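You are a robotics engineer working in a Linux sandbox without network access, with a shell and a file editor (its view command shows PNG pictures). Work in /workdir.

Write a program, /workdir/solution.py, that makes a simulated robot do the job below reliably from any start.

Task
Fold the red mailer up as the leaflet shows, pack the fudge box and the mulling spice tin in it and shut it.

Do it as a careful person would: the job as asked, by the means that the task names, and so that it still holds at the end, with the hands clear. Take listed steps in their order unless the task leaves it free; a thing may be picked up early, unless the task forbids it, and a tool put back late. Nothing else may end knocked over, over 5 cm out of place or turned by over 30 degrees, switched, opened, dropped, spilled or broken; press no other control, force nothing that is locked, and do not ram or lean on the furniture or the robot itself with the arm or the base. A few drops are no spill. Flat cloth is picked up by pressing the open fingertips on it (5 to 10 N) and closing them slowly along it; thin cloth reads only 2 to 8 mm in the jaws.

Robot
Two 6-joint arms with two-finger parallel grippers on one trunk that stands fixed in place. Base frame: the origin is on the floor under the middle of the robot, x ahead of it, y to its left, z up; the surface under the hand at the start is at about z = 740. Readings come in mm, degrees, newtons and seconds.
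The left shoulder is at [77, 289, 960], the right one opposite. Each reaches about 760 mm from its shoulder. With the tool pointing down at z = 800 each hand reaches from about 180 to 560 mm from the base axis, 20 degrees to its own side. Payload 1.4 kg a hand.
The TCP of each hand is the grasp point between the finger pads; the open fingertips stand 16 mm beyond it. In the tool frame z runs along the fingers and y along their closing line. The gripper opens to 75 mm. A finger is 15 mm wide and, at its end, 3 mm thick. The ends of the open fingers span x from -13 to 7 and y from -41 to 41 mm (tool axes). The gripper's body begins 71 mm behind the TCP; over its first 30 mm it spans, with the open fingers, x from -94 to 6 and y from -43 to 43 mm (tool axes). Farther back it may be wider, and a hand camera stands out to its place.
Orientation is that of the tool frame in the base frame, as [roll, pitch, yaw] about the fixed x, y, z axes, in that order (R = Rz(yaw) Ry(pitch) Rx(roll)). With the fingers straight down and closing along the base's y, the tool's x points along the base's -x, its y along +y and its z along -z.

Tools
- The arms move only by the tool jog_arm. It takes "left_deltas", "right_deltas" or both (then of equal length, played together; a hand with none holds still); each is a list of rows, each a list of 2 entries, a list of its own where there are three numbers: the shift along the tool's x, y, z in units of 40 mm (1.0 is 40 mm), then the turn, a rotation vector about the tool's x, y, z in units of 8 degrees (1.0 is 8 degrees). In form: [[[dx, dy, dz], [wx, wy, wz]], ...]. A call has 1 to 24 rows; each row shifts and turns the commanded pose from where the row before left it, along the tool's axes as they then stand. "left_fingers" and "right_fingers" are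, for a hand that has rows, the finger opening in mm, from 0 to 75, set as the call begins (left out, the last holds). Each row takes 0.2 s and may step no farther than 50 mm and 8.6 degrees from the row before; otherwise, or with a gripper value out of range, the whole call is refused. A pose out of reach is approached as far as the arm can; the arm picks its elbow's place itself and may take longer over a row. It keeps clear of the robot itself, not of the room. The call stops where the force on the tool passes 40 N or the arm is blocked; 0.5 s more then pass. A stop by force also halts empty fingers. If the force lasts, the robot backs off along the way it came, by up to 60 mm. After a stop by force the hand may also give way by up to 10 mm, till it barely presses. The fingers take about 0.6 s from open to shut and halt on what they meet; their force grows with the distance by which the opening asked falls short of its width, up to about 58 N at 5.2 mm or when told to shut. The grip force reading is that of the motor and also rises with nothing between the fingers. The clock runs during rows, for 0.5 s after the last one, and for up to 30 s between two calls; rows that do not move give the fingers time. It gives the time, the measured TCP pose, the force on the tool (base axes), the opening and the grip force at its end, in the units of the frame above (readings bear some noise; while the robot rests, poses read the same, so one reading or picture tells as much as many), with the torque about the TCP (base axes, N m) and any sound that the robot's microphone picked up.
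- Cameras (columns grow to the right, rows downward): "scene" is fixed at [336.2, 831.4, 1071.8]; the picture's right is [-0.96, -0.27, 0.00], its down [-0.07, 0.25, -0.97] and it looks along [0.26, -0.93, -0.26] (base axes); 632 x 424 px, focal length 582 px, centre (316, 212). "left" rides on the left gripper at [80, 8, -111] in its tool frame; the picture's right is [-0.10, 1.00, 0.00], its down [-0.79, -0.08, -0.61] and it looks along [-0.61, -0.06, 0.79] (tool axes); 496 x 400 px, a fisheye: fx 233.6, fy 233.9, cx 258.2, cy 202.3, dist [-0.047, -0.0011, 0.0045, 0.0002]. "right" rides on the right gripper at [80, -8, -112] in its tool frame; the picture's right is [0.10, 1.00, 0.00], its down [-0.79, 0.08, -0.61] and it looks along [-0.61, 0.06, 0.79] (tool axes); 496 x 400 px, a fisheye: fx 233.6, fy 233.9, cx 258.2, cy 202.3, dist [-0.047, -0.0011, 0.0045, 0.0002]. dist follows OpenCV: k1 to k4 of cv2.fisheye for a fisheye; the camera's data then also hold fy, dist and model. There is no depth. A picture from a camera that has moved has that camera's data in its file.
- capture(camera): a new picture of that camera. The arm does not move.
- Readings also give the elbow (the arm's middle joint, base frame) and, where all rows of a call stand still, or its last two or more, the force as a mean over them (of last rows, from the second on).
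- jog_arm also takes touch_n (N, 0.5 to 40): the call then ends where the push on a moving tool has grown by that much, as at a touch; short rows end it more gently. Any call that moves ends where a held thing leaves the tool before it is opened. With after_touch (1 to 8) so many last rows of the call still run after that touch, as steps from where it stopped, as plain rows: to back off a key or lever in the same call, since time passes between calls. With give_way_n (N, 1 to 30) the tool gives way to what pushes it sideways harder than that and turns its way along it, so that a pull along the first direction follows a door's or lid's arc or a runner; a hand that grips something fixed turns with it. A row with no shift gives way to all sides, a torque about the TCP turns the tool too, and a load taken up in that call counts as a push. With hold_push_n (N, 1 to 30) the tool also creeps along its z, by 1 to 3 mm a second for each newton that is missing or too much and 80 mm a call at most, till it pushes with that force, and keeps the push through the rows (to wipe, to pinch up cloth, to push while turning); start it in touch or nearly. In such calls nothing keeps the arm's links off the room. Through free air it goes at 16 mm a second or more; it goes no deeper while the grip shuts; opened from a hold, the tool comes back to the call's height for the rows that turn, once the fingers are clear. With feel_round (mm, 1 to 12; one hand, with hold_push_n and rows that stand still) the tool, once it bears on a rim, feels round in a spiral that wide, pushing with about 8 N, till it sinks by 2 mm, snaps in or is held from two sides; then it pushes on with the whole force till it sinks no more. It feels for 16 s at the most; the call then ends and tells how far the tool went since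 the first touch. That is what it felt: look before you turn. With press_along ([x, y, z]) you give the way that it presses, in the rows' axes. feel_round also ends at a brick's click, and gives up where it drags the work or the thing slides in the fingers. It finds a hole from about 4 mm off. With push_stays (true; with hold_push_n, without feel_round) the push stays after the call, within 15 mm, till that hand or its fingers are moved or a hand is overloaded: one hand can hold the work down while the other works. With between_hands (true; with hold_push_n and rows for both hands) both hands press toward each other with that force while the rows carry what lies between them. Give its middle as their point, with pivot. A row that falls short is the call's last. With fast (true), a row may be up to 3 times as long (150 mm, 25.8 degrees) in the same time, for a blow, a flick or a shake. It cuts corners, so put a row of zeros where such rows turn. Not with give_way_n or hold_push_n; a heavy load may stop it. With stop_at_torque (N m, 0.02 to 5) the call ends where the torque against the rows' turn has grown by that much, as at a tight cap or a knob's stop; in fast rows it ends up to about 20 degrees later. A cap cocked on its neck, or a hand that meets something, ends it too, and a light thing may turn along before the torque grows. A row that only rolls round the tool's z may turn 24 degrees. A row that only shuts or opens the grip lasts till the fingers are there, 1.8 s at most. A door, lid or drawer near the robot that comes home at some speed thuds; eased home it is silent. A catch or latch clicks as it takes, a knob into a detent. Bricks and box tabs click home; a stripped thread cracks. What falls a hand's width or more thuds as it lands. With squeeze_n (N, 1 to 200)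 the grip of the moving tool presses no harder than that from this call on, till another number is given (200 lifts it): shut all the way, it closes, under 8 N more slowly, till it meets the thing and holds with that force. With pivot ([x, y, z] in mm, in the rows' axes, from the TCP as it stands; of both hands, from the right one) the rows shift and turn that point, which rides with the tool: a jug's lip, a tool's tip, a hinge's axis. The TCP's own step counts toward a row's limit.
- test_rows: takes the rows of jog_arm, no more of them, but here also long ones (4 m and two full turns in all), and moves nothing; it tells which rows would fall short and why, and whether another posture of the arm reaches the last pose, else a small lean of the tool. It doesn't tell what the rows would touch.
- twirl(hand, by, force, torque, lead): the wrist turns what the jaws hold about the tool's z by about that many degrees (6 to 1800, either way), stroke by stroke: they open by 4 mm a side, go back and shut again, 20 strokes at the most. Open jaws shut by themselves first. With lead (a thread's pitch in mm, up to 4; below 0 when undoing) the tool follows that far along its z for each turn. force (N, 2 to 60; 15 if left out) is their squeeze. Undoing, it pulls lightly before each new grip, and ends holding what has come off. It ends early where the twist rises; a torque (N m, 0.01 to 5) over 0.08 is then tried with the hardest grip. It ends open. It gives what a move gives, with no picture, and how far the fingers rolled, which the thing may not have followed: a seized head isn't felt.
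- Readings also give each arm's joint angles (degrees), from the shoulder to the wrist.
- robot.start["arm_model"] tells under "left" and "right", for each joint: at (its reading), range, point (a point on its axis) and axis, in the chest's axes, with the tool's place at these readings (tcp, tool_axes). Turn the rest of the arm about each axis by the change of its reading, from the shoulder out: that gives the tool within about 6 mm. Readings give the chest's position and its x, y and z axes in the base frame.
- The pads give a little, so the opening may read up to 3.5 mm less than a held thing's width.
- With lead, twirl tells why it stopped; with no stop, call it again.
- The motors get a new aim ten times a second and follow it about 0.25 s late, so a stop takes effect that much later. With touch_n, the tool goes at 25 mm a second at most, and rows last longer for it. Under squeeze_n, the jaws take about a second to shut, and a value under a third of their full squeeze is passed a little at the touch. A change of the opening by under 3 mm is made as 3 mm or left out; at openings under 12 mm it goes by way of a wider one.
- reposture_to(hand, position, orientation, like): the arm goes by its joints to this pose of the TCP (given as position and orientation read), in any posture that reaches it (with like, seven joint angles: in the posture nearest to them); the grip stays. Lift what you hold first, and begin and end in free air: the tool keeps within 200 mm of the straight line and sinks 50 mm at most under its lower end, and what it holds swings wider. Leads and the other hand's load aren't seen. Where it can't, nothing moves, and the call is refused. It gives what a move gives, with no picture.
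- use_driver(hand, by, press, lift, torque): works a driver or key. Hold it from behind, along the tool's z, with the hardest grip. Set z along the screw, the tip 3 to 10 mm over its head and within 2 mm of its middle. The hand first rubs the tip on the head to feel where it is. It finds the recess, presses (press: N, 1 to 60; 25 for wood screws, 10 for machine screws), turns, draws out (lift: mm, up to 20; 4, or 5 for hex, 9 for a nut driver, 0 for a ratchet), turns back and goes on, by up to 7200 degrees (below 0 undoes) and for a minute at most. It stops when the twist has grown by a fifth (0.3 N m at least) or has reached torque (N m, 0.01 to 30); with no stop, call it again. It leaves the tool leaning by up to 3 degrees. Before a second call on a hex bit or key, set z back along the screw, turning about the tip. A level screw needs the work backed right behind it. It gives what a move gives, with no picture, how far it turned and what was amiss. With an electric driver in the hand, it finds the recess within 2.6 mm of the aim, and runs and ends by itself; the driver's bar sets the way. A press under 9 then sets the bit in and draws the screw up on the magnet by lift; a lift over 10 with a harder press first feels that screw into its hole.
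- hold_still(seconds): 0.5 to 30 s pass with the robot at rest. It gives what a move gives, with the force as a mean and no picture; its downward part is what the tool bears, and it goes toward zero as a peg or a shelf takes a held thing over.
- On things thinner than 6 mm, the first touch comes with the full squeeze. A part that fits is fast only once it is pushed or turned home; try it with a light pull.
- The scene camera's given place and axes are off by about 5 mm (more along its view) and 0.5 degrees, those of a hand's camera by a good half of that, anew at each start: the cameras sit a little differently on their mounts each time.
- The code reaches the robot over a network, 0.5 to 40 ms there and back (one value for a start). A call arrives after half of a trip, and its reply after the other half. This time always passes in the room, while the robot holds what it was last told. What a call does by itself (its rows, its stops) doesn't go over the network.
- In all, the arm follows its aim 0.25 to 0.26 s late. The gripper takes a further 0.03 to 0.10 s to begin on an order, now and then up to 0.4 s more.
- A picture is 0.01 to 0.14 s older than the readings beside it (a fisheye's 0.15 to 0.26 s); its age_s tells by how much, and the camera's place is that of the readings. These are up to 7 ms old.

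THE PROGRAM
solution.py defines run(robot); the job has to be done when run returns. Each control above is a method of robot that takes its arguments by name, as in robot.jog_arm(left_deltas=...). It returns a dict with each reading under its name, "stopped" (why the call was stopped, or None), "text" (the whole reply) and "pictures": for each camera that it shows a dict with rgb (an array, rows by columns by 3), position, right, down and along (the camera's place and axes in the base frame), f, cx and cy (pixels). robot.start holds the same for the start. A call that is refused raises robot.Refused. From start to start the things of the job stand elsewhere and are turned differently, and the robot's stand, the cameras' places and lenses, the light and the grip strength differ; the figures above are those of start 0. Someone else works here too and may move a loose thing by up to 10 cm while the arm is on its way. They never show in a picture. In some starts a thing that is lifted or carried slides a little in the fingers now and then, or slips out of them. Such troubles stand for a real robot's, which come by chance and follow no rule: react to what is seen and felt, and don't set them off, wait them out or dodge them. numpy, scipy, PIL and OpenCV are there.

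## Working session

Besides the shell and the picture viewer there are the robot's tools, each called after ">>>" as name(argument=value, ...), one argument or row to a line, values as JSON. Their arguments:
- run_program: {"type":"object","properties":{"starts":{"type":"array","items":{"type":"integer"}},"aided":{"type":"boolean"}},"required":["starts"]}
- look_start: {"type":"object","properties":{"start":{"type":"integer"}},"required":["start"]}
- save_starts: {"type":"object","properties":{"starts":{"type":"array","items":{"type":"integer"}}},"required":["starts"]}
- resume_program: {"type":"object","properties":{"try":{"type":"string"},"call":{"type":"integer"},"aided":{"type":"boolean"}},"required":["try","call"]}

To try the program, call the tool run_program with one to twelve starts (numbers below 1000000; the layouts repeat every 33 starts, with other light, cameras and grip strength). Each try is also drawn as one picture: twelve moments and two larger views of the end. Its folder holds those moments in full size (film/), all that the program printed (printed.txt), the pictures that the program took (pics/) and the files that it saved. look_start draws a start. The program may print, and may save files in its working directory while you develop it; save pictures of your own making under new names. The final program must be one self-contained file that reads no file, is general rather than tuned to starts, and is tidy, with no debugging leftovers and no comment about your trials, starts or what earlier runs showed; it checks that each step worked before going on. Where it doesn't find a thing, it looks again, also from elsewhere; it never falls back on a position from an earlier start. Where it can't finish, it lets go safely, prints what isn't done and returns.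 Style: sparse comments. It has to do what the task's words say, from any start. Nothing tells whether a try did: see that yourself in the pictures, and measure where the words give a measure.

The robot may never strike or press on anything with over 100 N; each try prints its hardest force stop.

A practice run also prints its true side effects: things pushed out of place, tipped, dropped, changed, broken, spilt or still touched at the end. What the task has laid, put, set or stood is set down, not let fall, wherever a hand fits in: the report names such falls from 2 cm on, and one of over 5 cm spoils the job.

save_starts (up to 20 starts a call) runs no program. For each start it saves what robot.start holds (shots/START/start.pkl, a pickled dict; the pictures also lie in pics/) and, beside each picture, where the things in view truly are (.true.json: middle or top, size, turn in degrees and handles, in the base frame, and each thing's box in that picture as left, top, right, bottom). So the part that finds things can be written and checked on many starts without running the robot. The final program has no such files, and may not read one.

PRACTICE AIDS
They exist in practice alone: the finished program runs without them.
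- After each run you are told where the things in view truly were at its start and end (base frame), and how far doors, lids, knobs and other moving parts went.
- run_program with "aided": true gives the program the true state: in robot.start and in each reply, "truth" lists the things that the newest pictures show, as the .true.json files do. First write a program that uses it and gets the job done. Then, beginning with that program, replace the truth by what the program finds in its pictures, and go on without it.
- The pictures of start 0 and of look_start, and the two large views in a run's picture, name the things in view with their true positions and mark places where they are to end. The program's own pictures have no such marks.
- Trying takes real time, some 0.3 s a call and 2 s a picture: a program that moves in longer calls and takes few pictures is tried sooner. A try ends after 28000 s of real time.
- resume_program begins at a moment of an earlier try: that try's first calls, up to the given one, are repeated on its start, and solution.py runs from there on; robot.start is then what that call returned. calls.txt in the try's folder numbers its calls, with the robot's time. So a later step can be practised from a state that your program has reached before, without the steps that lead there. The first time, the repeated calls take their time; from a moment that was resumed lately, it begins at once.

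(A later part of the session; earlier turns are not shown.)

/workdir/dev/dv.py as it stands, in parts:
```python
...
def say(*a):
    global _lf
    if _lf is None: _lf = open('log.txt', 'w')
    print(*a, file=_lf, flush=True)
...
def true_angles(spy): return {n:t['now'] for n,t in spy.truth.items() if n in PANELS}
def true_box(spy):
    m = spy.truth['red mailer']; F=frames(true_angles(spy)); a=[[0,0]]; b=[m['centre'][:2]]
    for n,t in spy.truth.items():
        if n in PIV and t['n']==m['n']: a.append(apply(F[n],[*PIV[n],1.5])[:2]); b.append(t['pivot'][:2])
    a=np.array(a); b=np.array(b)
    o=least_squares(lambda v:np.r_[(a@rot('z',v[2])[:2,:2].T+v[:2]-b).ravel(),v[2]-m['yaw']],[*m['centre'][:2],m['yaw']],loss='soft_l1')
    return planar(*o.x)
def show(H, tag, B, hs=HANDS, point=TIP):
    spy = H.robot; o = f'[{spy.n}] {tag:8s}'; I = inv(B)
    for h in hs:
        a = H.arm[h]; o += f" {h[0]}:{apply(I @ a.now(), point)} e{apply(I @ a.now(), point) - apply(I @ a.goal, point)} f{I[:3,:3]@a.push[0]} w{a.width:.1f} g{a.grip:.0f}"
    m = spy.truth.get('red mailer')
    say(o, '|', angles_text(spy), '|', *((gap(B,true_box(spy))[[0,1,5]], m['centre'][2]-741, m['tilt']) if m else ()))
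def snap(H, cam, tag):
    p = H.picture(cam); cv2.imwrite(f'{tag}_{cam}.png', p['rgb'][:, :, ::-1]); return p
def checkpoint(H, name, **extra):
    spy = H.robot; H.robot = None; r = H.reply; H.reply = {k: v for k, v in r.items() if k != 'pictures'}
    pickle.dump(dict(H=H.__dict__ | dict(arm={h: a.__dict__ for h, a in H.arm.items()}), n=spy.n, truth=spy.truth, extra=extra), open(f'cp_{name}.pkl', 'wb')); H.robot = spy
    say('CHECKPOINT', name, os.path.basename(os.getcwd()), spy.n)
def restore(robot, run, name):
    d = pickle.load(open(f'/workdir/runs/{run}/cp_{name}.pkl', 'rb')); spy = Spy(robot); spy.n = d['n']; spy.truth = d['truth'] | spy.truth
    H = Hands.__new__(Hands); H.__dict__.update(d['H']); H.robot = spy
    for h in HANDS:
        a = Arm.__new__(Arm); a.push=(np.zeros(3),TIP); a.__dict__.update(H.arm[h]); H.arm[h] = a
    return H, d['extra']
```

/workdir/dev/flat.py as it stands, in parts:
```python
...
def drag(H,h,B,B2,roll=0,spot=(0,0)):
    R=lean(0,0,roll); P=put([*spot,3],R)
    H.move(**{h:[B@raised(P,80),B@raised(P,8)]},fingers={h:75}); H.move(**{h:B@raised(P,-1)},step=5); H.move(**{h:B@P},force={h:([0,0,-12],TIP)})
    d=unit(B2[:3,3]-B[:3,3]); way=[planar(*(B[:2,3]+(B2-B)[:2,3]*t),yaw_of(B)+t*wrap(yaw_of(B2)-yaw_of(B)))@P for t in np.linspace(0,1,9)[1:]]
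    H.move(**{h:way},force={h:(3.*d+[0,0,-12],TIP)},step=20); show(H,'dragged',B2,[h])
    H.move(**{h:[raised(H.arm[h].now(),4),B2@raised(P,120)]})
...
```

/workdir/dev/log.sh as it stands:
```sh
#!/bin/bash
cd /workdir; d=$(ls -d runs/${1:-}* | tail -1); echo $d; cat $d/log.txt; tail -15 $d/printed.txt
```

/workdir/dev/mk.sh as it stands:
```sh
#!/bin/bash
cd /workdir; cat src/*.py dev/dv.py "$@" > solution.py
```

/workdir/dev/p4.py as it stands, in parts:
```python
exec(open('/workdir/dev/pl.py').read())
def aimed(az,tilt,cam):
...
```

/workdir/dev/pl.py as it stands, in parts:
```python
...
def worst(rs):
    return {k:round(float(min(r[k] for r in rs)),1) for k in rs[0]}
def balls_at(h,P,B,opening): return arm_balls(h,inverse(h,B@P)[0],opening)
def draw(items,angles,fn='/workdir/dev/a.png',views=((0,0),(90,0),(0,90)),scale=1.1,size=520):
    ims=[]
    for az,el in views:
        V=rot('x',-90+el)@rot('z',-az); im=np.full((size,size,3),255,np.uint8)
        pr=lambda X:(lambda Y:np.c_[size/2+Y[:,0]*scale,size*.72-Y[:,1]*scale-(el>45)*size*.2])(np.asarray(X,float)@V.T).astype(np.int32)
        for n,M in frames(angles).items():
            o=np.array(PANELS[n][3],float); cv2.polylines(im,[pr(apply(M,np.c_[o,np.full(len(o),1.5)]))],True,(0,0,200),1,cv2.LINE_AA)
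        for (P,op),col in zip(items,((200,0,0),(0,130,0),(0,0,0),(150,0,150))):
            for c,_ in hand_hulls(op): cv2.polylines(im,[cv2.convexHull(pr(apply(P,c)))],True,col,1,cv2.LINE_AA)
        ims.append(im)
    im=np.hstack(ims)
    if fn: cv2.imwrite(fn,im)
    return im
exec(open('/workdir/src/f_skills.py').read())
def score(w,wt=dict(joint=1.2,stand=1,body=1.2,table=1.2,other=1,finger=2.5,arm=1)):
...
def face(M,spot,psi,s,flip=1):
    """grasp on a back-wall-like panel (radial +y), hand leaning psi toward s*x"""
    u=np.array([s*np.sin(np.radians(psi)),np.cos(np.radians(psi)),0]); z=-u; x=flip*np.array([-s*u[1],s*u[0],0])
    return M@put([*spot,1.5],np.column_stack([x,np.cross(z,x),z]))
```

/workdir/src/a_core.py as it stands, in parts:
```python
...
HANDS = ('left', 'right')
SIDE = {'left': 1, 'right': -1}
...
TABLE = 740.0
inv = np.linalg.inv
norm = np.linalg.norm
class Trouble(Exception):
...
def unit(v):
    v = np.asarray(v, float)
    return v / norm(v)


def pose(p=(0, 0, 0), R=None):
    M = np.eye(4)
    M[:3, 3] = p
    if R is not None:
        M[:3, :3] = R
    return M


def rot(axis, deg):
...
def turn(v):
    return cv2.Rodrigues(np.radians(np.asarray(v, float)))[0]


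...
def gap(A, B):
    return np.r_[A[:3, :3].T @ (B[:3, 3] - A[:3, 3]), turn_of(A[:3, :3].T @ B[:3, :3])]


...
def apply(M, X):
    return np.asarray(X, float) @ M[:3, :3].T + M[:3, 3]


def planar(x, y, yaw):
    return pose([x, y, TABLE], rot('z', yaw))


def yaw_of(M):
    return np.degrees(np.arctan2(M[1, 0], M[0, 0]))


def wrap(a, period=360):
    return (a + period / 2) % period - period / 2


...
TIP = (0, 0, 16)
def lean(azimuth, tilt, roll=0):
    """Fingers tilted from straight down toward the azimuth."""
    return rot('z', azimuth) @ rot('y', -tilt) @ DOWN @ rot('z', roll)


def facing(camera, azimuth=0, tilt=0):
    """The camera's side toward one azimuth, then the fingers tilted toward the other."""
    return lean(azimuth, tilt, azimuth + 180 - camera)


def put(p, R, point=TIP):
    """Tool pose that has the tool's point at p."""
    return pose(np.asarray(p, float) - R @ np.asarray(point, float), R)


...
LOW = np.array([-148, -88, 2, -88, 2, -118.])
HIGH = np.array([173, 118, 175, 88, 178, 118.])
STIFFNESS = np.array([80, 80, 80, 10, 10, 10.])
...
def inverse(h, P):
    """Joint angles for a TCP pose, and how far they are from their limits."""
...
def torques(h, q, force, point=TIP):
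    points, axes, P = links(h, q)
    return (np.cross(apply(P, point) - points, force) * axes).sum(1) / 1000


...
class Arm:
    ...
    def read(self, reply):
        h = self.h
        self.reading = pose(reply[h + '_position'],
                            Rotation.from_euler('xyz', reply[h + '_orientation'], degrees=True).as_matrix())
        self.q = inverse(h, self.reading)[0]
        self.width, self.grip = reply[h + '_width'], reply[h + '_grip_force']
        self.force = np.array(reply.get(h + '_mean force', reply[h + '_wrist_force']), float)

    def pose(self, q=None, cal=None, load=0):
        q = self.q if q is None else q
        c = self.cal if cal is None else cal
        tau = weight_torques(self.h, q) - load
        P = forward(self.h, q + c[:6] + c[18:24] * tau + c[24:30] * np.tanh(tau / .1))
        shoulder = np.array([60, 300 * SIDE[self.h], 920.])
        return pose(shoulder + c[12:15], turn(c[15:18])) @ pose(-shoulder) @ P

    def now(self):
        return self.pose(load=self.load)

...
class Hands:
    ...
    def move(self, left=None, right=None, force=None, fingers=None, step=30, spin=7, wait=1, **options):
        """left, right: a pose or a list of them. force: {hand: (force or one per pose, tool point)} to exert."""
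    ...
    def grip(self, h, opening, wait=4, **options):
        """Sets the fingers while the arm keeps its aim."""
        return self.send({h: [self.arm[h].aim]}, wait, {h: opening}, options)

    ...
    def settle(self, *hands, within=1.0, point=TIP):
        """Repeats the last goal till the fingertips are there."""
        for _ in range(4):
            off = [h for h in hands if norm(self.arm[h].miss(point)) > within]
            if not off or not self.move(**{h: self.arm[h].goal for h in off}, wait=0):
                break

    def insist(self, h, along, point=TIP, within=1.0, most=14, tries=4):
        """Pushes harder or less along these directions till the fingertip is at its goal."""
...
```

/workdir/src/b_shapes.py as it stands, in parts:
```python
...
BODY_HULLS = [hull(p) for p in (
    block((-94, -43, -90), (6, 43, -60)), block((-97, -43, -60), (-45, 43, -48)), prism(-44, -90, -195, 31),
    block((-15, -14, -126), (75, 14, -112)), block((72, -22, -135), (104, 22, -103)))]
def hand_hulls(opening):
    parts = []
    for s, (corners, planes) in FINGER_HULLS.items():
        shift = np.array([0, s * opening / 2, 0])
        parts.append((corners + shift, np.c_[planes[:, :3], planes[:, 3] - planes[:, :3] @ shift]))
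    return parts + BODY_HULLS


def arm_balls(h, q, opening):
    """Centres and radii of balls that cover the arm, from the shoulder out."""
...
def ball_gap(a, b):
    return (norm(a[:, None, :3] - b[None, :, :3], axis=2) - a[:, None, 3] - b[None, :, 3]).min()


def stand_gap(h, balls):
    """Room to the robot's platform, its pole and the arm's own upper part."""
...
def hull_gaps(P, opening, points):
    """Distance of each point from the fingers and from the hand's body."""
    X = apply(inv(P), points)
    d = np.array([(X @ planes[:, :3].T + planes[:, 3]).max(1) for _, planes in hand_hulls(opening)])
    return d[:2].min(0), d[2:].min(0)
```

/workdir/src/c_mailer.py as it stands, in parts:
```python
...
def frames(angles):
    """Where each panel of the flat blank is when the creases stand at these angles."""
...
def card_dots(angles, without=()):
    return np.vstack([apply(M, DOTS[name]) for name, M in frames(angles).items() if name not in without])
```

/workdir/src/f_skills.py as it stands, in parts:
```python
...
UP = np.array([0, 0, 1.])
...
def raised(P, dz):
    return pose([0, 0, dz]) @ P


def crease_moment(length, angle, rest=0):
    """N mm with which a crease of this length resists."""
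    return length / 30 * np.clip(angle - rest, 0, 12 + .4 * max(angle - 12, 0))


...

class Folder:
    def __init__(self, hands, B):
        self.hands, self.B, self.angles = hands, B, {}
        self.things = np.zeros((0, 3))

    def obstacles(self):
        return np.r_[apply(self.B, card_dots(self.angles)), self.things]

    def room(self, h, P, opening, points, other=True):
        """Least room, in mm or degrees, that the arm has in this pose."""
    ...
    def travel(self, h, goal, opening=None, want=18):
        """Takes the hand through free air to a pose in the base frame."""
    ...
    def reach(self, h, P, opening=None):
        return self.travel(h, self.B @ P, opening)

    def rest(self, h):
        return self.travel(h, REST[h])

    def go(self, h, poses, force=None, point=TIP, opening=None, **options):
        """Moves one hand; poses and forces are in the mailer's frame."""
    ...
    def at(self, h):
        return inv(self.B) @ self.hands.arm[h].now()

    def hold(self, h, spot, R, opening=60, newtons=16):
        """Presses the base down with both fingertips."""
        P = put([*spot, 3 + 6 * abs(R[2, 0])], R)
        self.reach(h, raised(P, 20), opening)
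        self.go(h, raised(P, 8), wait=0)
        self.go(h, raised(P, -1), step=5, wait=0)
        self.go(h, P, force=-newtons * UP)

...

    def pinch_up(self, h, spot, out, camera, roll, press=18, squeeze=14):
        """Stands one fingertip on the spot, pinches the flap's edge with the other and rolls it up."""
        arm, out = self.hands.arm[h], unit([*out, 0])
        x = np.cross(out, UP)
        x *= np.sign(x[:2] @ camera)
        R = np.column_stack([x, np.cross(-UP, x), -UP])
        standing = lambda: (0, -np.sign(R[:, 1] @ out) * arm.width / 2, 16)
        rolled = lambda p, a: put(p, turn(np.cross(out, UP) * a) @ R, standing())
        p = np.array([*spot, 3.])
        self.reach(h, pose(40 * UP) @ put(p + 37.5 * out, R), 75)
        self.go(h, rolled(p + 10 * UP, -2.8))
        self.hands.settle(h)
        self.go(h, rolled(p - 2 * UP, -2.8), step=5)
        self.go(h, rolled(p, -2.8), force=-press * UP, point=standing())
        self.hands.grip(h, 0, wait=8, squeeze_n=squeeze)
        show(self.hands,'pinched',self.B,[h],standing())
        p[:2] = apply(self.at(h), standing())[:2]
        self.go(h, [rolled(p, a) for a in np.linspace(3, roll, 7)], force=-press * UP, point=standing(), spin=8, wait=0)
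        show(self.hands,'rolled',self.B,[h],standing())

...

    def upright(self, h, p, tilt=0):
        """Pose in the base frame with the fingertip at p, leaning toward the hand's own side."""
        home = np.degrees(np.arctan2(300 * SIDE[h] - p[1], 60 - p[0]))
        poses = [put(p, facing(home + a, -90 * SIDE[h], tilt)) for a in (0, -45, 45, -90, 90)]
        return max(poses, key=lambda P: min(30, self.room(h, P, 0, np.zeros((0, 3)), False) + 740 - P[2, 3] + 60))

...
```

```bash
cd /workdir; python3 - <<'EOF'
s=open('src/f_skills.py').read()
i=s.index("    def upright(self, h, p, tilt=0):")
s=s[:i]+'''    def drag(self, goal, press=8, step=15):
        """Drags the flat blank toward a pose under one or two fingertips."""
        hands, B = self.hands, self.B
        about, by = np.array([0, 45, 3.]), wrap(yaw_of(goal) - yaw_of(B))
        shift = apply(goal, about) - apply(B, about)
        count = int(max(norm(shift) / 25, abs(by) / 8)) + 1
        course = [pose(apply(B, about) + shift * t, rot('z', by * t)) @ pose(-apply(B, about)) @ B
                  for t in np.arange(count + 1) / count]
        ways = {h: [] for h in HANDS}
        for h in HANDS:
            for spot in DRAG_SPOTS:
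                options = [stroke(h, [apply(M, (*spot, 3)) for M in course], a) for a in (0, -50, 50, -100, 100)]
                poses, balls = max(options, key=lambda o: len(o[0]))
                if len(poses) > 1:
                    ways[h].append((np.array(spot), poses, balls))
        plans = []
        for a, left, left_balls in ways['left']:
            for b, right, right_balls in ways['right']:
                n = 0
                while n < min(len(left), len(right)) and norm(a - b) > 200 and ball_gap(left_balls[n], right_balls[n]) > 30:
                    n += 1
                if n > 1:
                    plans.append((n + norm(a - b) / 1000, dict(left=left[:n], right=right[:n]), a, b))
        if not plans:
            raise Trouble('the blank cannot be moved')
        _, way, a, b = max(plans, key=lambda plan: plan[0])
        say('drag', a, b, len(way['left']), 'of', count + 1)
        for h in way:
            self.travel(h, raised(way[h][0], 25), 0)
        hands.move(**{h: [raised(w[0], 8), raised(w[0], -1)] for h, w in way.items()}, step=7, wait=0)
        hands.move(force={h: (-press * UP, TIP) for h in way})
        pushes = {h: (press * (.55 * np.array([unit(apply(Q, TIP) - apply(P, TIP)) for P, Q in zip(w, w[1:])]) - UP), TIP)
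                  for h, w in way.items()}
        hands.move(**{h: w[1:] for h, w in way.items()}, force=pushes, step=step)
        self.B = course[len(way['left']) - 1]
        show(hands, 'dragged', self.B)
        hands.move(**{h: [raised(hands.arm[h].now(), z) for z in (3, 40)] for h in way})
'''
s=s.replace('''class Folder:''','''DRAG_SPOTS = [(s * x, y) for s in (-1, 1) for x, y in ((114, -86), (114, 86), (106, 185))]


def stroke(h, points, camera):
    """Poses that take the fingertip through these points, as far as the arm has room."""
    poses, balls = [], []
    for p in points:
        d = p[:2] - [60, 300 * SIDE[h]]
        azimuth = np.degrees(np.arctan2(d[1], d[0]))
        P = put(p, facing(azimuth + 180 + camera, azimuth, np.clip((norm(d) - 420) / 3.5, 0, 40)))
        q, margin = inverse(h, P)
        b = arm_balls(h, q, 0)
        if margin < 8 or stand_gap(h, b) < 15:
            break
        poses.append(P)
        balls.append(b)
    return poses, balls


class Folder:''')
open('src/f_skills.py','w').write(s)
EOF
cat > dev/e7.py <<'EOF'
def run(robot):
    H,x=restore(robot,'025_start2','parked'); spy=H.robot; W=Folder(H,true_box(spy))
    G=planar(385,-90,0)
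    for k,(press,step) in enumerate(((8,15),(8,5),(14,15),(4,15))):
        say('state',gap(W.B,G))
        if norm(gap(W.B,G)[:2])<10 and abs(gap(W.B,G)[5])<3: break
        W.drag(G,press,step); W.B=true_box(spy)
    say('state',gap(W.B,G))
    checkpoint(H,'left',B=W.B)
EOF
dev/mk.sh dev/flat.py dev/e7.py
```

```text
(no output)
```

>>> resume_program(
  try="025_start2",
  call=43,
  aided=true,
)

```text
start 2: the program ran to its end; ended at 110 s after 13 calls; force stops 0; side effects: none; picture: runs/029_start2/film.png
truly, at the start (base frame, mm): red mailer middle [394.0, 55.0, 741.0], turned -88.0 degrees; fudge box middle [485.0, 322.0, 749.0], turned 28.0 degrees; red mailer inside top [398.0, 55.0, 743.0], turned -88.0 degrees; mulling spice tin middle [320.0, -296.0, 749.0], turned -126.0 degrees; red mailer right front ear middle [312.0, -63.0, 741.0], turned to -0.0 degrees (shut 90.0, open 0.0); red mailer right inner wall middle [402.0, -139.0, 741.0], turned to 0.0 degrees (shut 90.0, open 0.0); red mailer right wall top middle [401.0, -105.0, 741.0], turned to 0.0 degrees (shut 90.0, open 0.0); red mailer right outer wall middle [399.0, -70.0, 741.0], turned to -0.0 degrees (shut 90.0, open 0.0); red mailer front wall middle [306.0, 51.0, 741.0], turned to 0.0 degrees (shut 90.0, open 0.0); red mailer right back ear middle [485.0, -56.0, 741.0], turned to 0.0 degrees (shut 90.0, open 0.0); red mailer back wall middle [482.0, 59.0, 741.0], turned to -0.0 degrees (shut 90.0, open 0.0); red mailer right lid wing middle [573.0, -43.0, 741.0], turned to 0.0 degrees (shut 90.0, open 0.0); red mailer left front ear middle [303.0, 166.0, 741.0], turned to -0.0 degrees (shut 90.0, open 0.0); red mailer left outer wall middle [389.0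, 180.0, 741.0], turned to -0.0 degrees (shut 90.0, open 0.0); red mailer lid middle [568.0, 62.0, 741.0], turned to -0.0 degrees (shut 90.0, open 0.0); red mailer left inner wall middle [386.0, 249.0, 741.0], turned to 0.0 degrees (shut 90.0, open 0.0)
truly, at the end (base frame, mm): red mailer middle [378.0, -90.0, 742.0], turned -2.0 degrees; fudge box middle [399.0, 430.0, 749.0], turned 1.0 degrees; red mailer inside top [379.0, -86.0, 743.0], turned -2.0 degrees; mulling spice tin middle [404.0, -431.0, 749.0], turned -179.0 degrees; red mailer left lid wing middle [279.0, 88.0, 741.0], turned to -0.0 degrees (shut 90.0, open 0.0); red mailer right front ear middle [491.0, -181.0, 742.0], turned to -0.0 degrees (shut 90.0, open 0.0); red mailer right outer wall middle [503.0, -94.0, 742.0], turned to 0.0 degrees (shut 90.0, open 0.0); red mailer left back ear middle [266.0, 0.0, 742.0], turned to 0.0 degrees (shut 90.0, open 0.0); red mailer right wall top middle [538.0, -95.0, 742.0], turned to 0.0 degrees (shut 90.0, open 0.0); red mailer lid middle [384.0, 84.0, 741.0], turned to -0.0 degrees (shut 90.0, open 0.0); red mailer right inner wall middle [572.0, -96.0, 742.0], turned to 0.0 degrees (shut 90.0, open 0.0); red mailer front wall middle [376.0, -178.0, 742.0], turned to -0.0 degrees (shut 90.0, open 0.0); red mailer tuck flap middle [386.0, 167.0, 742.0], turned to 0.1 degrees (shut 90.0, open 0.0); red mailer back wall middle [381.0, -2.0, 742.0], turned to 0.0 degrees (shut 90.0, open 0.0); red mailer right back ear middle [496.0, -7.0, 742.0], turned to 0.0 degrees (shut 90.0, open 0.0); red mailer left outer wall middle [253.0, -87.0, 742.0], turned to 0.0 degrees (shut 90.0, open 0.0)
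truly, parts that move: red mailer right front ear turns from 90 (shut) to 0 (open) degrees: -0 at the start, -0 to -0 on the way, -0 at the end; red mailer right inner wall turns from 90 (shut) to 0 (open) degrees: 0 at the start, 0 to 0 on the way, 0 at the end; red mailer right wall top turns from 90 (shut) to 0 (open) degrees: 0 at the start, 0 to 0 on the way, 0 at the end; red mailer right outer wall turns from 90 (shut) to 0 (open) degrees: -0 at the start, -0 to -0 on the way, 0 at the end; red mailer front wall turns from 90 (shut) to 0 (open) degrees: 0 at the start, 0 to 0 on the way, -0 at the end; red mailer right back ear turns from 90 (shut) to 0 (open) degrees: 0 at the start, 0 to 0 on the way, 0 at the end; red mailer back wall turns from 90 (shut) to 0 (open) degrees: -0 at the start, -0 to -0 on the way, 0 at the end; red mailer right lid wing turns from 90 (shut) to 0 (open) degrees: 0 at the start, 0 to 0 on the way, 0 at the end
```

```bash
cd /workdir; dev/log.sh | cut -c1-250
```

```text
runs/029_start2
state [143.6 -15.2   0.    0.    0.   87.3]
drag [-106  185] [114 -86] 12 of 12
[49] dragged  l:[-116.7  191.3    3.9] e[-10.7   6.3   0.9] f[-3.3 -2.9 -8. ] w0.0 g44 r:[ 68.7 -93.1   2.5] e[-45.3  -7.1  -0.5] f[ 4.1  1.5 -8. ] w0.0 g40 |  | [-54.4  10.8 -17.7] 1.0 0
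state [55.9  6.1  0.   0.   0.  17.8]
drag [-106  185] [114 -86] 4 of 4
[55] dragged  l:[-108.1  184.7    3.1] e[-2.1 -0.3  0.1] f[-0.4 -4.4 -8. ] w0.0 g44 r:[113.2 -86.8   6. ] e[-0.8 -0.8  3. ] f[ 4.2  1.2 -8. ] w0.0 g39 |  | [-7.7 -0.3 -2.1] 1.0 0
state [6.6 0.4 0.  0.  0.  1.7]
state [6.6 0.4 0.  0.  0.  1.7]
CHECKPOINT left 029_start2 56
```

```bash
cd /workdir
cat > dev/p5.py <<'EOF'
exec(open('/workdir/dev/pl.py').read())
def pinch(h,B,spot,out,camera,end,side_lean=0,press=18):
    out=unit([*out,0]); x=np.cross(out,UP); x*=np.sign(x[:2]@camera); R=np.column_stack([x,np.cross(-UP,x),-UP])
    st=(0,-np.sign(R[:,1]@out)*35,16); rs=[]
    for a in np.linspace(-3,end,6):
        P=B@put([*spot,3],turn(np.cross(out,UP)*a)@turn(out*side_lean)@R,st); q,m=inverse(h,P)
        q2=q+np.degrees(torques(h,q,-press*UP,st)/STIFFNESS)
        rs.append(dict(joint=min(m,(q2-LOW).min(),(HIGH-q2).min()),stand=min(stand_gap(h,arm_balls(h,q,70)),stand_gap(h,arm_balls(h,q2,70))),sag=np.abs(q2-q)[3:].max()*-1))
    return worst(rs)
for xc in (385,420):
  B=planar(xc,-90,0); print('xc',xc)
  for name,spot,out in (('near ear',(-104,45),(0,1)),('far ear',(104,45),(0,1)),('front',(-45,-49),(0,-1)),('front',(45,-49),(0,-1)),('tuck',(0,212),(0,1))):
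    for h in HANDS:
        print(name,spot,h,[pinch(h,B,spot,out,c,50) for c in ((-1,0),(1,0))])
EOF
python3 dev/p5.py
```

```text
xc 385
near ear (-104, 45) left [{'joint': -32.0, 'stand': -22.0, 'sag': -18.2}, {'joint': -33.8, 'stand': -14.8, 'sag': -15.4}]
near ear (-104, 45) right [{'joint': 35.4, 'stand': -17.0, 'sag': -11.2}, {'joint': -11.6, 'stand': -30.0, 'sag': -15.5}]
far ear (104, 45) left [{'joint': -86.4, 'stand': 53.2, 'sag': -16.6}, {'joint': -57.9, 'stand': 47.1, 'sag': -11.6}]
far ear (104, 45) right [{'joint': -13.5, 'stand': 81.9, 'sag': -12.2}, {'joint': -32.9, 'stand': 134.6, 'sag': -11.2}]
front (-45, -49) left [{'joint': -25.1, 'stand': 32.1, 'sag': -10.2}, {'joint': -3.3, 'stand': 24.6, 'sag': -17.7}]
front (-45, -49) right [{'joint': 5.2, 'stand': 52.8, 'sag': -16.0}, {'joint': -35.7, 'stand': 33.6, 'sag': -11.4}]
front (45, -49) left [{'joint': -52.2, 'stand': 82.4, 'sag': -10.0}, {'joint': -25.7, 'stand': 104.3, 'sag': -16.6}]
front (45, -49) right [{'joint': -20.6, 'stand': 47.2, 'sag': -14.7}, {'joint': -42.3, 'stand': 106.6, 'sag': -9.6}]
tuck (0, 212) left [{'joint': -7.3, 'stand': 91.1, 'sag': -15.7}, {'joint': -36.6, 'stand': 76.1, 'sag': -10.6}]
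tuck (0, 212) right [{'joint': -31.4, 'stand': 66.7, 'sag': -9.7}, {'joint': -6.5, 'stand': 62.1, 'sag': -17.0}]
xc 420
near ear (-104, 45) left [{'joint': -33.8, 'stand': 1.2, 'sag': -18.0}, {'joint': -33.1, 'stand': 16.7, 'sag': -14.7}]
near ear (-104, 45) right [{'joint': 43.1, 'stand': 17.1, 'sag': -11.5}, {'joint': -16.7, 'stand': -3.7, 'sag': -14.6}]
far ear (104, 45) left [{'joint': -98.6, 'stand': 52.8, 'sag': -16.3}, {'joint': -68.8, 'stand': 49.5, 'sag': -11.0}]
far ear (104, 45) right [{'joint': -28.4, 'stand': 79.9, 'sag': -12.3}, {'joint': -35.0, 'stand': 124.3, 'sag': -10.7}]
front (-45, -49) left [{'joint': -35.2, 'stand': 53.9, 'sag': -9.4}, {'joint': -11.4, 'stand': 54.7, 'sag': -17.3}]
front (-45, -49) right [{'joint': -0.1, 'stand': 86.7, 'sag': -15.5}, {'joint': -38.7, 'stand': 66.6, 'sag': -10.5}]
front (45, -49) left [{'joint': -63.8, 'stand': 98.2, 'sag': -10.3}, {'joint': -35.8, 'stand': 107.6, 'sag': -16.2}]
front (45, -49) right [{'joint': -19.3, 'stand': 45.8, 'sag': -14.3}, {'joint': -44.1, 'stand': 99.8, 'sag': -10.0}]
tuck (0, 212) left [{'joint': -22.0, 'stand': 48.7, 'sag': -15.2}, {'joint': -39.1, 'stand': 103.4, 'sag': -9.8}]
tuck (0, 212) right [{'joint': -42.5, 'stand': 84.7, 'sag': -10.1}, {'joint': -15.9, 'stand': 93.9, 'sag': -16.5}]
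```

```bash
cd /workdir; cat dev/p3.py dev/p4.py
```

```text
exec(open('/workdir/dev/pl.py').read())
for xc,yc,yaw in ((335,0,0),(335,-60,0),(335,60,0),(335,0,20),(335,0,-20),(370,0,0),(370,0,30),(390,0,45)):
  B=canon(xc,yc,yaw)
  for psi,flip,xt in ((30,1,112),(15,1,122),(45,1,110),(0,-1,125),(15,-1,125),(30,-1,125)):
    out=[]
    for t in (50,90,135):
        A={'back wall':t,'front wall':88}; M=frames(A)['back wall']
        r=rooms('left',face(M,(-xt,56.5+45),psi,-1,flip),3,B,A,skip=('back wall','left back ear','left lid wing','lid')); out.append(r)
    print(xc,yc,yaw,'|',psi,flip,[round(r['joint']) for r in out],worst(out))
exec(open('/workdir/dev/pl.py').read())
def aimed(az,tilt,cam):
    """fingers tilted toward az; camera side nearest to the direction cam (azimuth)"""
    return lean(az,tilt,cam)
for yc in (-60,-120):
  B=planar(390,yc,0)
  for az in (-90,-75,-60):
    out=[]
    for t,r,tilt in ((23,118,84),(35,82,82),(55,58,72),(90,50,55),(130,50,40),(162,50,30)):
        A={'back wall':t,'front wall':23}; M=frames(A)['back wall']
        rr=[]
        for roll in (-90,90):
            R=lean(az,tilt,roll); P=put(apply(M,[0,56.5+r,-4]),R)
            if R[0,0]<0: rr.append(rooms('left',P,0,B,A))
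        out.append(rr[0])
    print(yc,az,[round(r['joint']) for r in out],[round(r['body']) for r in out],[round(r['table']) for r in out],[round(r['finger']) for r in out],worst(out))
  # holder
  for az,tilt in ((90,40),(70,40),(90,30)):
    R=[R for R in (lean(az,tilt,-90),lean(az,tilt,90)) if R[0,0]<0][0]; P=put([0,-35,5],R); out=[]
    for t,r,tl in ((90,50,55),(130,50,40)):
        A={'back wall':t,'front wall':23}; M=frames(A)['back wall']; RL=[R for R in (lean(-75,tl,-90),lean(-75,tl,90)) if R[0,0]<0][0]
        out.append(rooms('right',P,0,B,A,balls_at('left',put(apply(M,[0,56.5+r,-4]),RL),B,0),skip=('base',)))
    print('  hold',az,tilt,worst(out))
```

```bash
cd /workdir; cat > dev/opt.py <<'EOF'
exec(open('/workdir/dev/pl.py').read())
from functools import lru_cache
WANT=dict(joint=(16,4),stand=(28,6),body=(14,4),finger=(3.5,1.2),table=(14,4),arm=(25,8),other=(30,7))
_cl={}
def cloud(A):
    k=tuple(sorted(A.items()))
    if k not in _cl: _cl[k]=card_dots(A)
    return _cl[k]
def margins(h,P,opening,B,X,point=TIP,near=20):
    q,m=inverse(h,B@P); b=arm_balls(h,q,opening)
    Xt=apply(inv(P),X); k=norm(Xt-[0,0,-70],axis=1)<170; Xt=Xt[k]
    r=dict(joint=m,stand=stand_gap(h,b),body=50,finger=20)
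    if len(Xt):
        f,body=hull_gaps(np.eye(4),opening,Xt); far=norm(Xt-point,axis=1)>near
        r['body']=min(50,body.min()-1.5); r['finger']=min(20,f[far].min()-1.5) if far.any() else 20
    r['table']=min(min(apply(P,c)[:,2].min() for c,_ in BODY_HULLS),(b[9:16,2]-b[9:16,3]).min()-TABLE,min(apply(P,c[c[:,2]<10])[:,2].min() for c,_ in hand_hulls(opening)[:2])+10)
    bb=apply(inv(B),b[:16,:3]); r['arm']=(norm(bb[:,None]-X[None,::9],axis=2)-b[:16,3:]).min()
    return r,b
def soft(r): return [np.logaddexp(0,(WANT[k][0]-v)/WANT[k][1]*2-2)/2 for k,v in r.items()]
def to_lean(R):
    z=R[:,2]; tilt=np.degrees(np.arccos(-z[2])); az=np.degrees(np.arctan2(z[1],z[0])); roll=yaw_of(lean(az,tilt).T@R)
    return np.array([wrap(az+180-roll),az,tilt])
def ori(v):
    """camera azimuth, and tilt of the fingers toward box x and y"""
    return facing(v[0],np.degrees(np.arctan2(v[2],v[1])),np.hypot(v[1],v[2]))
def solve(fr,B,smooth=70,free_box=None,nfev=25,quiet=False):
    """fr: list of (angles,{h:dict(p,o=(cam,tx,ty),w,point,key,slide)}); equal keys share their variables"""
    var={}
    for i,(A,hs) in enumerate(fr):
        for h,s in hs.items():
            s['k']=s.get('key',(h,i)); var.setdefault(s['k'],np.r_[s['o'],np.zeros(len(s.get('slide',[])))])
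    ks=list(var); at=np.cumsum([0]+[len(var[k]) for k in ks]); ix={k:slice(at[i],at[i+1]) for i,k in enumerate(ks)}
    x0=np.r_[np.concatenate([var[k] for k in ks]),B]; memo={}
    fb=np.array(free_box if free_box is not None else (1e-3,)*3,float)
    def one(i,h,x):
        A,hs=fr[i]; s=hs[h]; v=x[ix[s['k']]]; key=(i,h,v.tobytes(),x[-3:].tobytes())
        if key not in memo:
            p=np.array(s['p'],float)+sum((v[3+j]*unit(d) for j,d in enumerate(s.get('slide',[]))),np.zeros(3))
            P=put(p,ori(v),s.get('point',TIP)); memo[key]=(*margins(h,P,s.get('w',0),planar(*x[-3:]),cloud(A),s.get('point',TIP),s.get('near',20)),P,p)
        return memo[key]
    def f(x,rep=False):
        res=[]; last={}
        for i,(A,hs) in enumerate(fr):
            o={h:one(i,h,x) for h in hs}
            for h,s in hs.items():
                v=x[ix[s['k']]]; res+=soft(o[h][0]); res+=list((v[:3]-s['o'])/s.get('keep',250)); res+=[v[3+j]/norm(d) for j,d in enumerate(s.get('slide',[]))]
                if h in last: res+=list((v[:3]-last[h])/smooth)
                last[h]=v[:3]
            g=ball_gap(o['left'][1],o['right'][1]) if len(o)==2 else 99
            res+=soft(dict(other=g))
            if rep: print(i,' | '.join(f"{h[0]} p{o[h][3].round()} o{x[ix[hs[h]['k']]][:3].round()} "+' '.join(f'{k[0]}{v:.0f}' for k,v in o[h][0].items() if v<WANT[k][0]) for h in hs),f'other {g:.0f}' if g<30 else '')
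        return np.r_[res,(x[-3:]-B)/fb]
    n=len(x0)-(3 if free_box is None else 0); full=lambda y:np.r_[y,x0[n:]]
    def jac(y):
        r0=f(full(y)); return np.column_stack([(f(full(y+1.*e))-f(full(y-1.*e)))/2 for e in np.eye(n)])
    o=least_squares(lambda y:f(full(y)),x0[:n],jac,max_nfev=nfev,x_scale=20); x=full(o.x)
    print('cost %.2f'%o.cost,'box',x[-3:].round())
    if not quiet: f(x,True)
    return o.cost,x,[[(one(i,h,x)[2],hs[h].get('w',0)) for h in hs] for i,(A,hs) in enumerate(fr)]
def film(fr,poses,which=None,views=((90,0),(0,90)),size=330,scale=.7):
    which=which or range(len(fr)); ims=[np.vstack(np.hsplit(draw(poses[i],fr[i][0],None,views,scale,size),len(views))) for i in which]
    cv2.imwrite('/workdir/dev/a.png',np.hstack(ims))
EOF
cat > dev/p6.py <<'EOF'
exec(open('/workdir/dev/opt.py').read())
import time
def back():
    fr=[]
    for t,r,tilt in ((18,200,75),(34,185,80),(43,130,78),(54,70,68),(90,50,55),(125,50,40),(162,50,30)):
        A={'back wall':t,'front wall':25}; M=frames(A)['back wall']
        hs={'left':dict(p=apply(M,[0,56.5+r,-3.5]),o=(180,10,-tilt),slide=[(40,0,0)])}
        if t<130: hs['right']=dict(p=(0,-30,5),o=(180,0,40),key='hold',slide=[(60,0,0),(0,8,0)])
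        fr.append((A,hs))
    return fr
for B in ((385,-90,0),):
    t=time.time(); fr=back(); c,x,poses=solve(fr,B,free_box=(15,60,30)); print(time.time()-t); film(fr,poses,[0,2,4,5,6])
EOF
python3 dev/p6.py
```

```text
cost 6.14 box [385. -91.   4.]
0 l p[  2. 248.  59.] o[181.  12. -88.] j2 f-0 | r p[  0. -30.   5.] o[183.   4.  32.] b12 
1 l p[ -0. 213. 101.] o[180.  11. -79.] j13 f3 | r p[  0. -30.   5.] o[183.   4.  32.] b12 
2 l p[  1. 155.  87.] o[185.   9. -83.] j12 b7 | r p[  0. -30.   5.] o[183.   4.  32.] b12 
3 l p[ -0. 102.  55.] o[185.  10. -74.] b10 | r p[  0. -30.   5.] o[183.   4.  32.] b12 
4 l p[ 0. 62. 52.] o[180.  10. -55.]  | r p[  0. -30.   5.] o[183.   4.  32.] b12 
5 l p[-0. 32. 45.] o[180.  10. -40.]  | r p[  0. -30.   5.] o[183.   4.  32.] b12 a23 
6 l p[ 0. 10. 22.] o[180.  10. -30.]  
2.1679978370666504
```

View /workdir/dev/a.png

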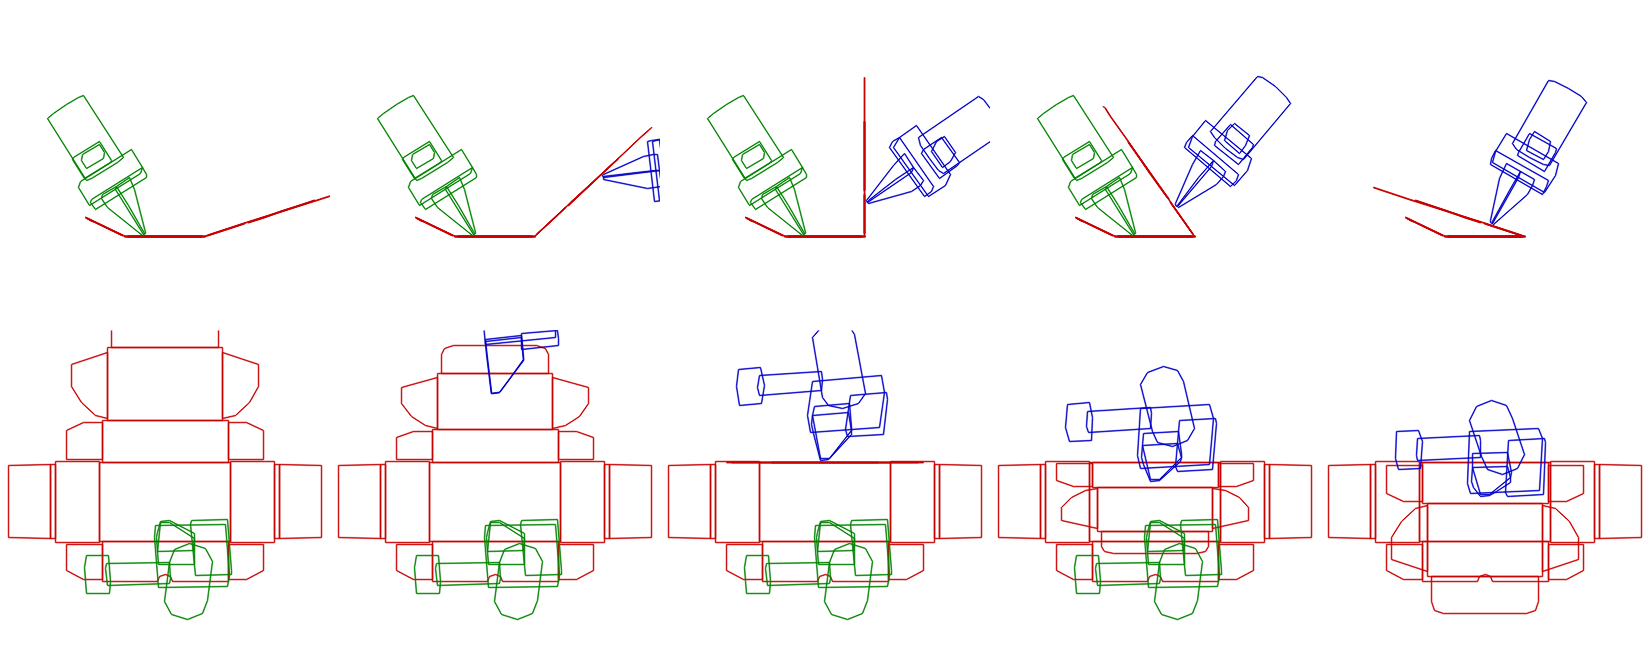

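```bash
cd /workdir; cat > dev/p5.py <<'EOF'
exec(open('/workdir/dev/pl.py').read())
def pinch(h,B,spot,out,camera,end,side_lean=0,press=18):
    out=unit([*out,0]); x=np.cross(out,UP); x*=np.sign(x[:2]@camera); R=np.column_stack([x,np.cross(-UP,x),-UP])
    st=(0,-np.sign(R[:,1]@out)*35,16); w=99
    for a in (end,-3):
        P=B@put([*spot,3],turn(np.cross(out,UP)*a)@turn(out*side_lean)@R,st); q,m=inverse(h,P)
        if m<0: return m*1.5
        q2=q+np.degrees(torques(h,q,-press*UP,st)/STIFFNESS)
        w=min(w,1.5*m,1.5*(q2-LOW).min(),1.5*(HIGH-q2).min(),stand_gap(h,arm_balls(h,q,70)),stand_gap(h,arm_balls(h,q2,70)))
    return w
def best(B,spots,out):
    return max((round(pinch(h,B,s,out,c,50,sl)-abs(sl)*.3),h[0],s[0],c[0],sl) for s in spots for h in HANDS for c in ((-1,0),(1,0)) for sl in (0,-12,12))
for yaw in (-90,-60,-30,0,15):
  for yc in (-180,-90,0,90):
    o=''
    for xc in (370,400):
        c=np.array([xc,yc])-rot('z',yaw)[:2,:2]@[0,45]; B=planar(*c,yaw)
        o+=f" | xc{xc} F{best(B,[(-60,-49),(-30,-49),(30,-49),(60,-49)],(0,-1))} B{best(B,[(-104,45),(104,45)],(0,1))}"
    print(yaw,yc,o)
EOF
python3 dev/p5.py
```

```text
-90 -180  | xc370 F(-6, 'r', -30, -1, 0) B(36, 'r', -104, 1, -12) | xc400 F(4, 'r', 30, 1, 0) B(47, 'r', -104, 1, 0)
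-90 -90  | xc370 F(-4, 'r', -30, 1, 0) B(40, 'r', 104, 1, -12) | xc400 F(-1, 'r', 60, 1, 0) B(47, 'r', 104, 1, -12)
-90 0  | xc370 F(-4, 'r', 60, 1, 0) B(42, 'r', 104, 1, -12) | xc400 F(-2, 'r', 60, -1, 0) B(56, 'r', 104, 1, 0)
-90 90  | xc370 F(-4, 'r', 60, -1, 0) B(40, 'l', -104, -1, 12) | xc400 F(-1, 'l', -60, -1, 0) B(47, 'l', -104, -1, 12)
-60 -180  | xc370 F(8, 'r', 30, -1, 0) B(47, 'r', 104, -1, 12) | xc400 F(4, 'r', 60, 1, 12) B(55, 'r', 104, -1, 0)
-60 -90  | xc370 F(1, 'l', 30, -1, 12) B(48, 'r', 104, -1, 12) | xc400 F(7, 'l', -60, -1, 0) B(50, 'r', 104, -1, 0)
-60 0  | xc370 F(14, 'l', 60, -1, 12) B(46, 'r', 104, 1, 0) | xc400 F(21, 'l', 30, -1, 12) B(32, 'l', -104, -1, 12)
-60 90  | xc370 F(19, 'l', 30, -1, 0) B(37, 'l', 104, -1, -12) | xc400 F(30, 'l', 60, -1, 12) B(33, 'l', -104, -1, 12)
-30 -180  | xc370 F(23, 'r', 60, -1, 12) B(63, 'r', 104, -1, -12) | xc400 F(18, 'r', 30, -1, 12) B(52, 'r', 104, -1, -12)
-30 -90  | xc370 F(1, 'r', 30, -1, 12) B(50, 'r', 104, -1, -12) | xc400 F(-1, 'r', -30, 1, 0) B(30, 'r', 104, -1, -12)
-30 0  | xc370 F(20, 'l', 30, -1, 12) B(15, 'r', 104, -1, -12) | xc400 F(16, 'l', -30, -1, 0) B(9, 'r', 104, 1, -12)
-30 90  | xc370 F(43, 'l', 60, -1, 12) B(18, 'l', 104, -1, -12) | xc400 F(47, 'l', 30, -1, 12) B(20, 'l', -104, -1, 12)
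0 -180  | xc370 F(53, 'r', 30, -1, 12) B(56, 'r', 104, -1, -12) | xc400 F(52, 'r', 60, -1, 12) B(48, 'r', 104, -1, -12)
0 -90  | xc370 F(34, 'r', 30, -1, 12) B(38, 'r', 104, -1, -12) | xc400 F(37, 'r', -30, -1, 12) B(40, 'r', -104, -1, 12)
0 0  | xc370 F(7, 'r', -30, -1, 12) B(0, 'r', -104, -1, 12) | xc400 F(7, 'r', -60, -1, 12) B(29, 'r', -104, -1, 12)
0 90  | xc370 F(37, 'l', -30, -1, 0) B(-5, 'r', -104, 1, 12) | xc400 F(37, 'l', -60, -1, 0) B(-1, 'l', -104, -1, 0)
15 -180  | xc370 F(58, 'r', 30, -1, 0) B(52, 'r', 104, -1, -12) | xc400 F(58, 'r', 30, -1, 0) B(45, 'r', 104, -1, -12)
15 -90  | xc370 F(52, 'r', 60, -1, 12) B(38, 'r', 104, -1, -12) | xc400 F(52, 'r', 30, -1, 12) B(45, 'r', -104, -1, 12)
15 0  | xc370 F(33, 'r', -30, -1, 12) B(13, 'r', -104, -1, 12) | xc400 F(36, 'r', -60, -1, 12) B(37, 'r', -104, -1, 12)
15 90  | xc370 F(27, 'l', -30, -1, 0) B(7, 'r', -104, -1, 12) | xc400 F(28, 'l', -30, -1, 12) B(11, 'r', -104, -1, 0)
```

```bash
cd /workdir; cat >> dev/p6.py <<'EOF'
def front():
    fr=[]
    for t,p,tilt in ((28,(-122,20),10),(60,(-80,30),10),(90,(-61,45),10),(125,(-32,42),10),(162,(-12,20),10)):
        A={'back wall':88,'front wall':t}
        fr.append((A,{'left':dict(p=(0,61,10),o=(180,0,-45),key='stop'),'right':dict(p=(25,*p),o=(180,0,tilt),keep=np.array([40,100,10]),near=45)}))
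    return fr
fr=front(); c,x,poses=solve(fr,B); film(fr,poses)
EOF
sed -i 's/for B in ((385,-90,0),):/for B in ((385,-150,5),):/; s/free_box=(15,60,30))/)/' dev/p6.py; python3 dev/p6.py
cat >> dev/p5.py <<'EOF'
EOF
python3 - <<'EOF'
s=open('/workdir/dev/p5.py').read().split('for yaw in')[0]; exec(s)
for c in ((385,-150,5),(385,-170,5),(400,-150,10),(370,-150,0)):
    B=planar(*c); print(c)
    for s in (-45,-30,30,45): print('  F',s,[round(pinch('right',B,(s,-49),(0,-1),(-1,0),50,sl)) for sl in (0,6,12)])
    for s in (-104,104): print('  B',s,[round(pinch('right',B,(s,45),(0,1),(-1,0),50,sl)) for sl in (-12,-6,0,6,12)])
EOF
```

```text
cost 5.42 box [ 385. -150.    5.]
0 l p[  3. 248.  59.] o[179.  -2. -88.] j5 f-0 | r p[ -0. -30.   5.] o[183.   4.  32.] b12 
1 l p[  0. 213. 101.] o[180.  10. -80.] f3 | r p[ -0. -30.   5.] o[183.   4.  32.] b12 
2 l p[ -0. 155.  87.] o[186.   9. -81.] j11 b5 | r p[ -0. -30.   5.] o[183.   4.  32.] b12 
3 l p[  0. 102.  55.] o[185.  10. -74.] b10 | r p[ -0. -30.   5.] o[183.   4.  32.] b12 
4 l p[ 0. 62. 52.] o[180.  10. -55.]  | r p[ -0. -30.   5.] o[183.   4.  32.] b12 
5 l p[-0. 32. 45.] o[180.  10. -40.]  | r p[ -0. -30.   5.] o[183.   4.  32.] b12 
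6 l p[ 0. 10. 22.] o[180.  10. -30.]  
1.4478988647460938
cost 0.00 box [ 385. -150.    5.]
0 l p[ 0. 61. 10.] o[181.   3. -50.]  | r p[  25. -122.   20.] o[180.   1.  10.]  
1 l p[ 0. 61. 10.] o[181.   3. -50.]  | r p[ 25. -80.  30.] o[180.   1.  10.]  
2 l p[ 0. 61. 10.] o[181.   3. -50.]  | r p[ 25. -61.  45.] o[180.   1.  10.]  
3 l p[ 0. 61. 10.] o[181.   3. -50.]  | r p[ 25. -32.  42.] o[180.   0.  10.]  
4 l p[ 0. 61. 10.] o[181.   3. -50.]  | r p[ 25. -12.  20.] o[180.   0.  10.]  
(385, -150, 5)
  F -45 [34, 43, 22]
  F -30 [31, 44, 36]
  F 30 [18, 35, 51]
  F 45 [14, 31, 49]
  B -104 [-22, -22, -4, 15, 33]
  B 104 [40, 22, 4, -14, -2]
(385, -170, 5)
  F -45 [40, 44, 23]
  F -30 [38, 51, 37]
  F 30 [26, 42, 57]
  F 45 [22, 39, 57]
  B -104 [-22, -22, -4, 15, 34]
  B 104 [48, 29, 11, -8, -2]
(400, -150, 10)
  F -45 [40, 54, 43]
  F -30 [37, 52, 56]
  F 30 [23, 41, 56]
  F 45 [18, 38, 56]
  B -104 [-22, -14, 5, 24, 42]
  B 104 [34, 15, -4, 0, -22]
(370, -150, 0)
  F -45 [29, 19, -2]
  F -30 [27, 34, 12]
  F 30 [15, 29, 43]
  F 45 [11, 26, 42]
  B -104 [-22, -22, -22, -5, 16]
  B 104 [47, 30, 12, -5, -22]
```

```bash
cd /workdir; python3 - <<'EOF'
s=open('src/f_skills.py').read()
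i=s.index("    def pinch_up(self"); j=s.index("    def drag(self")
s=s[:i]+'''    def pinch_up(self, h, spot, out, sideways, roll, press=18, squeeze=14):
        """Stands one fingertip on the spot, pinches the flap's edge with the other and rolls it up."""
        arm, out = self.hands.arm[h], unit([*out, 0])
        crease = np.cross(out, UP)
        R = turn(out * sideways) @ facing(180 if out[1] else -90)
        standing = lambda width: (0, -np.sign(R[:, 1] @ out) * width / 2, 16)
        rolled = lambda p, a, width=75: put(p, turn(crease * a) @ R, standing(width))
        p = np.array([*spot, 3 + abs(sideways) / 10])
        self.reach(h, rolled(p + 35 * UP, -2.8), 75)
        self.go(h, rolled(p + 10 * UP, -2.8), wait=2)
        self.hands.settle(h)
        self.go(h, rolled(p - 2 * UP, -2.8), step=5, wait=0)
        self.go(h, rolled(p, -2.8), force=-press * UP, point=standing(75))
        self.hands.grip(h, 0, wait=8, squeeze_n=squeeze)
        tip = standing(arm.width)
        show(self.hands,'pinched',self.B,[h],tip)
        p[:2] = apply(self.at(h), tip)[:2]
        self.go(h, [rolled(p, a, arm.width) for a in np.linspace(3, roll, 7)], force=-press * UP, point=tip, spin=8, wait=0)
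        show(self.hands,'rolled',self.B,[h],tip)
        self.go(h, [raised(self.at(h), z) for z in (8, 20, 45)], opening=75, step=30, wait=0)

'''+s[j:]
s=s.replace('''DRAG_SPOTS =''','''def tilted(camera, x=0, y=0):
    """The camera's side toward an azimuth, the fingers tilted by so many degrees toward x and y."""
    return facing(camera, np.degrees(np.arctan2(y, x)), np.hypot(x, y))


def on_panel(name, angle, point, **others):
    """A point of the flat blank when this panel stands at the angle, and the way into its outer face."""
    M = frames({name: angle, **{k.replace('_', ' '): v for k, v in others.items()}})[name]
    return apply(M, point), M[:3, 2]


DRAG_SPOTS =''')
open('src/f_skills.py','w').write(s)
EOF
cat > dev/e8.py <<'EOF'
def sync(W):
    W.B=true_box(W.hands.robot); W.angles=true_angles(W.hands.robot)
def fold_back(W,peak=162):
    H=W.hands
    W.hold('right',(0,-30),tilted(180,4,33),0,16)
    def at(t,r,tilt):
        p,n=on_panel('back wall',t,(0,56.5+r,-3)); return put(p,tilted(180,8,-tilt)),n*crease_moment(180,t,W.angles['back wall'])/r
    t0=W.angles['back wall']
    P=at(t0,200,80)[0]; P=raised(P,-14); P[2,3]=max(P[2,3],42)
    W.reach('left',pose([0,70,0])@P,0); W.go('left',P); show(H,'under',W.B)
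    for k in [(max(t0,34),185,80),(43,130,80),(54,70,72),(72,52,62),(90,50,55),(110,50,47),(127,50,40)]:
        P,f=at(*k); W.go('left',P,force=f,step=20); show(H,'b%d'%k[0],W.B)
    P=inv(W.B)@H.arm['right'].goal
    W.go('right',[raised(P,4),P@pose([0,0,-70]),pose([0,-90,-10])@P@pose([0,0,-110])]); show(H,'left',W.B)
    for k in [(145,50,35),(peak,50,30)]:
        P,f=at(*k); W.go('left',P,force=f,step=10); show(H,'b%d'%k[0],W.B)
    H.insist('left',W.B[:3,:3]@unit(f)); show(H,'insist',W.B); snap(H,'scene','back')
    W.go('left',[at(t,50,tl)[0] for t,tl in ((140,35),(115,45),(90,55),(70,62))],step=15); W.go('left',pose([0,50,20])@W.at('left')); show(H,'done',W.B)
def run(robot):
    H,x=restore(robot,'029_start2','left'); spy=H.robot; W=Folder(H,true_box(spy))
    G=planar(385,-165,5)
    for k in range(3):
        say('state',gap(W.B,G))
        if norm(gap(W.B,G)[:2])<12 and abs(gap(W.B,G)[5])<3: break
        W.drag(G); sync(W)
    W.rest('left')
    for k in range(4):
        W.pinch_up('right',(-30,-49),(0,-1),6,50); sync(W); show(H,'away',W.B,['right'])
        if spy.truth['front wall']['now']>22: break
    for k in range(4):
        W.pinch_up('right',(104,45),(0,1),-12,50,20,12); sync(W); show(H,'away',W.B,['right'])
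        if spy.truth['back wall']['now']>14: break
    checkpoint(H,'lips',B=W.B)
    fold_back(W)
    checkpoint(H,'back',B=W.B)
EOF
dev/mk.sh dev/flat.py dev/e8.py
```

```text
(no output)
```

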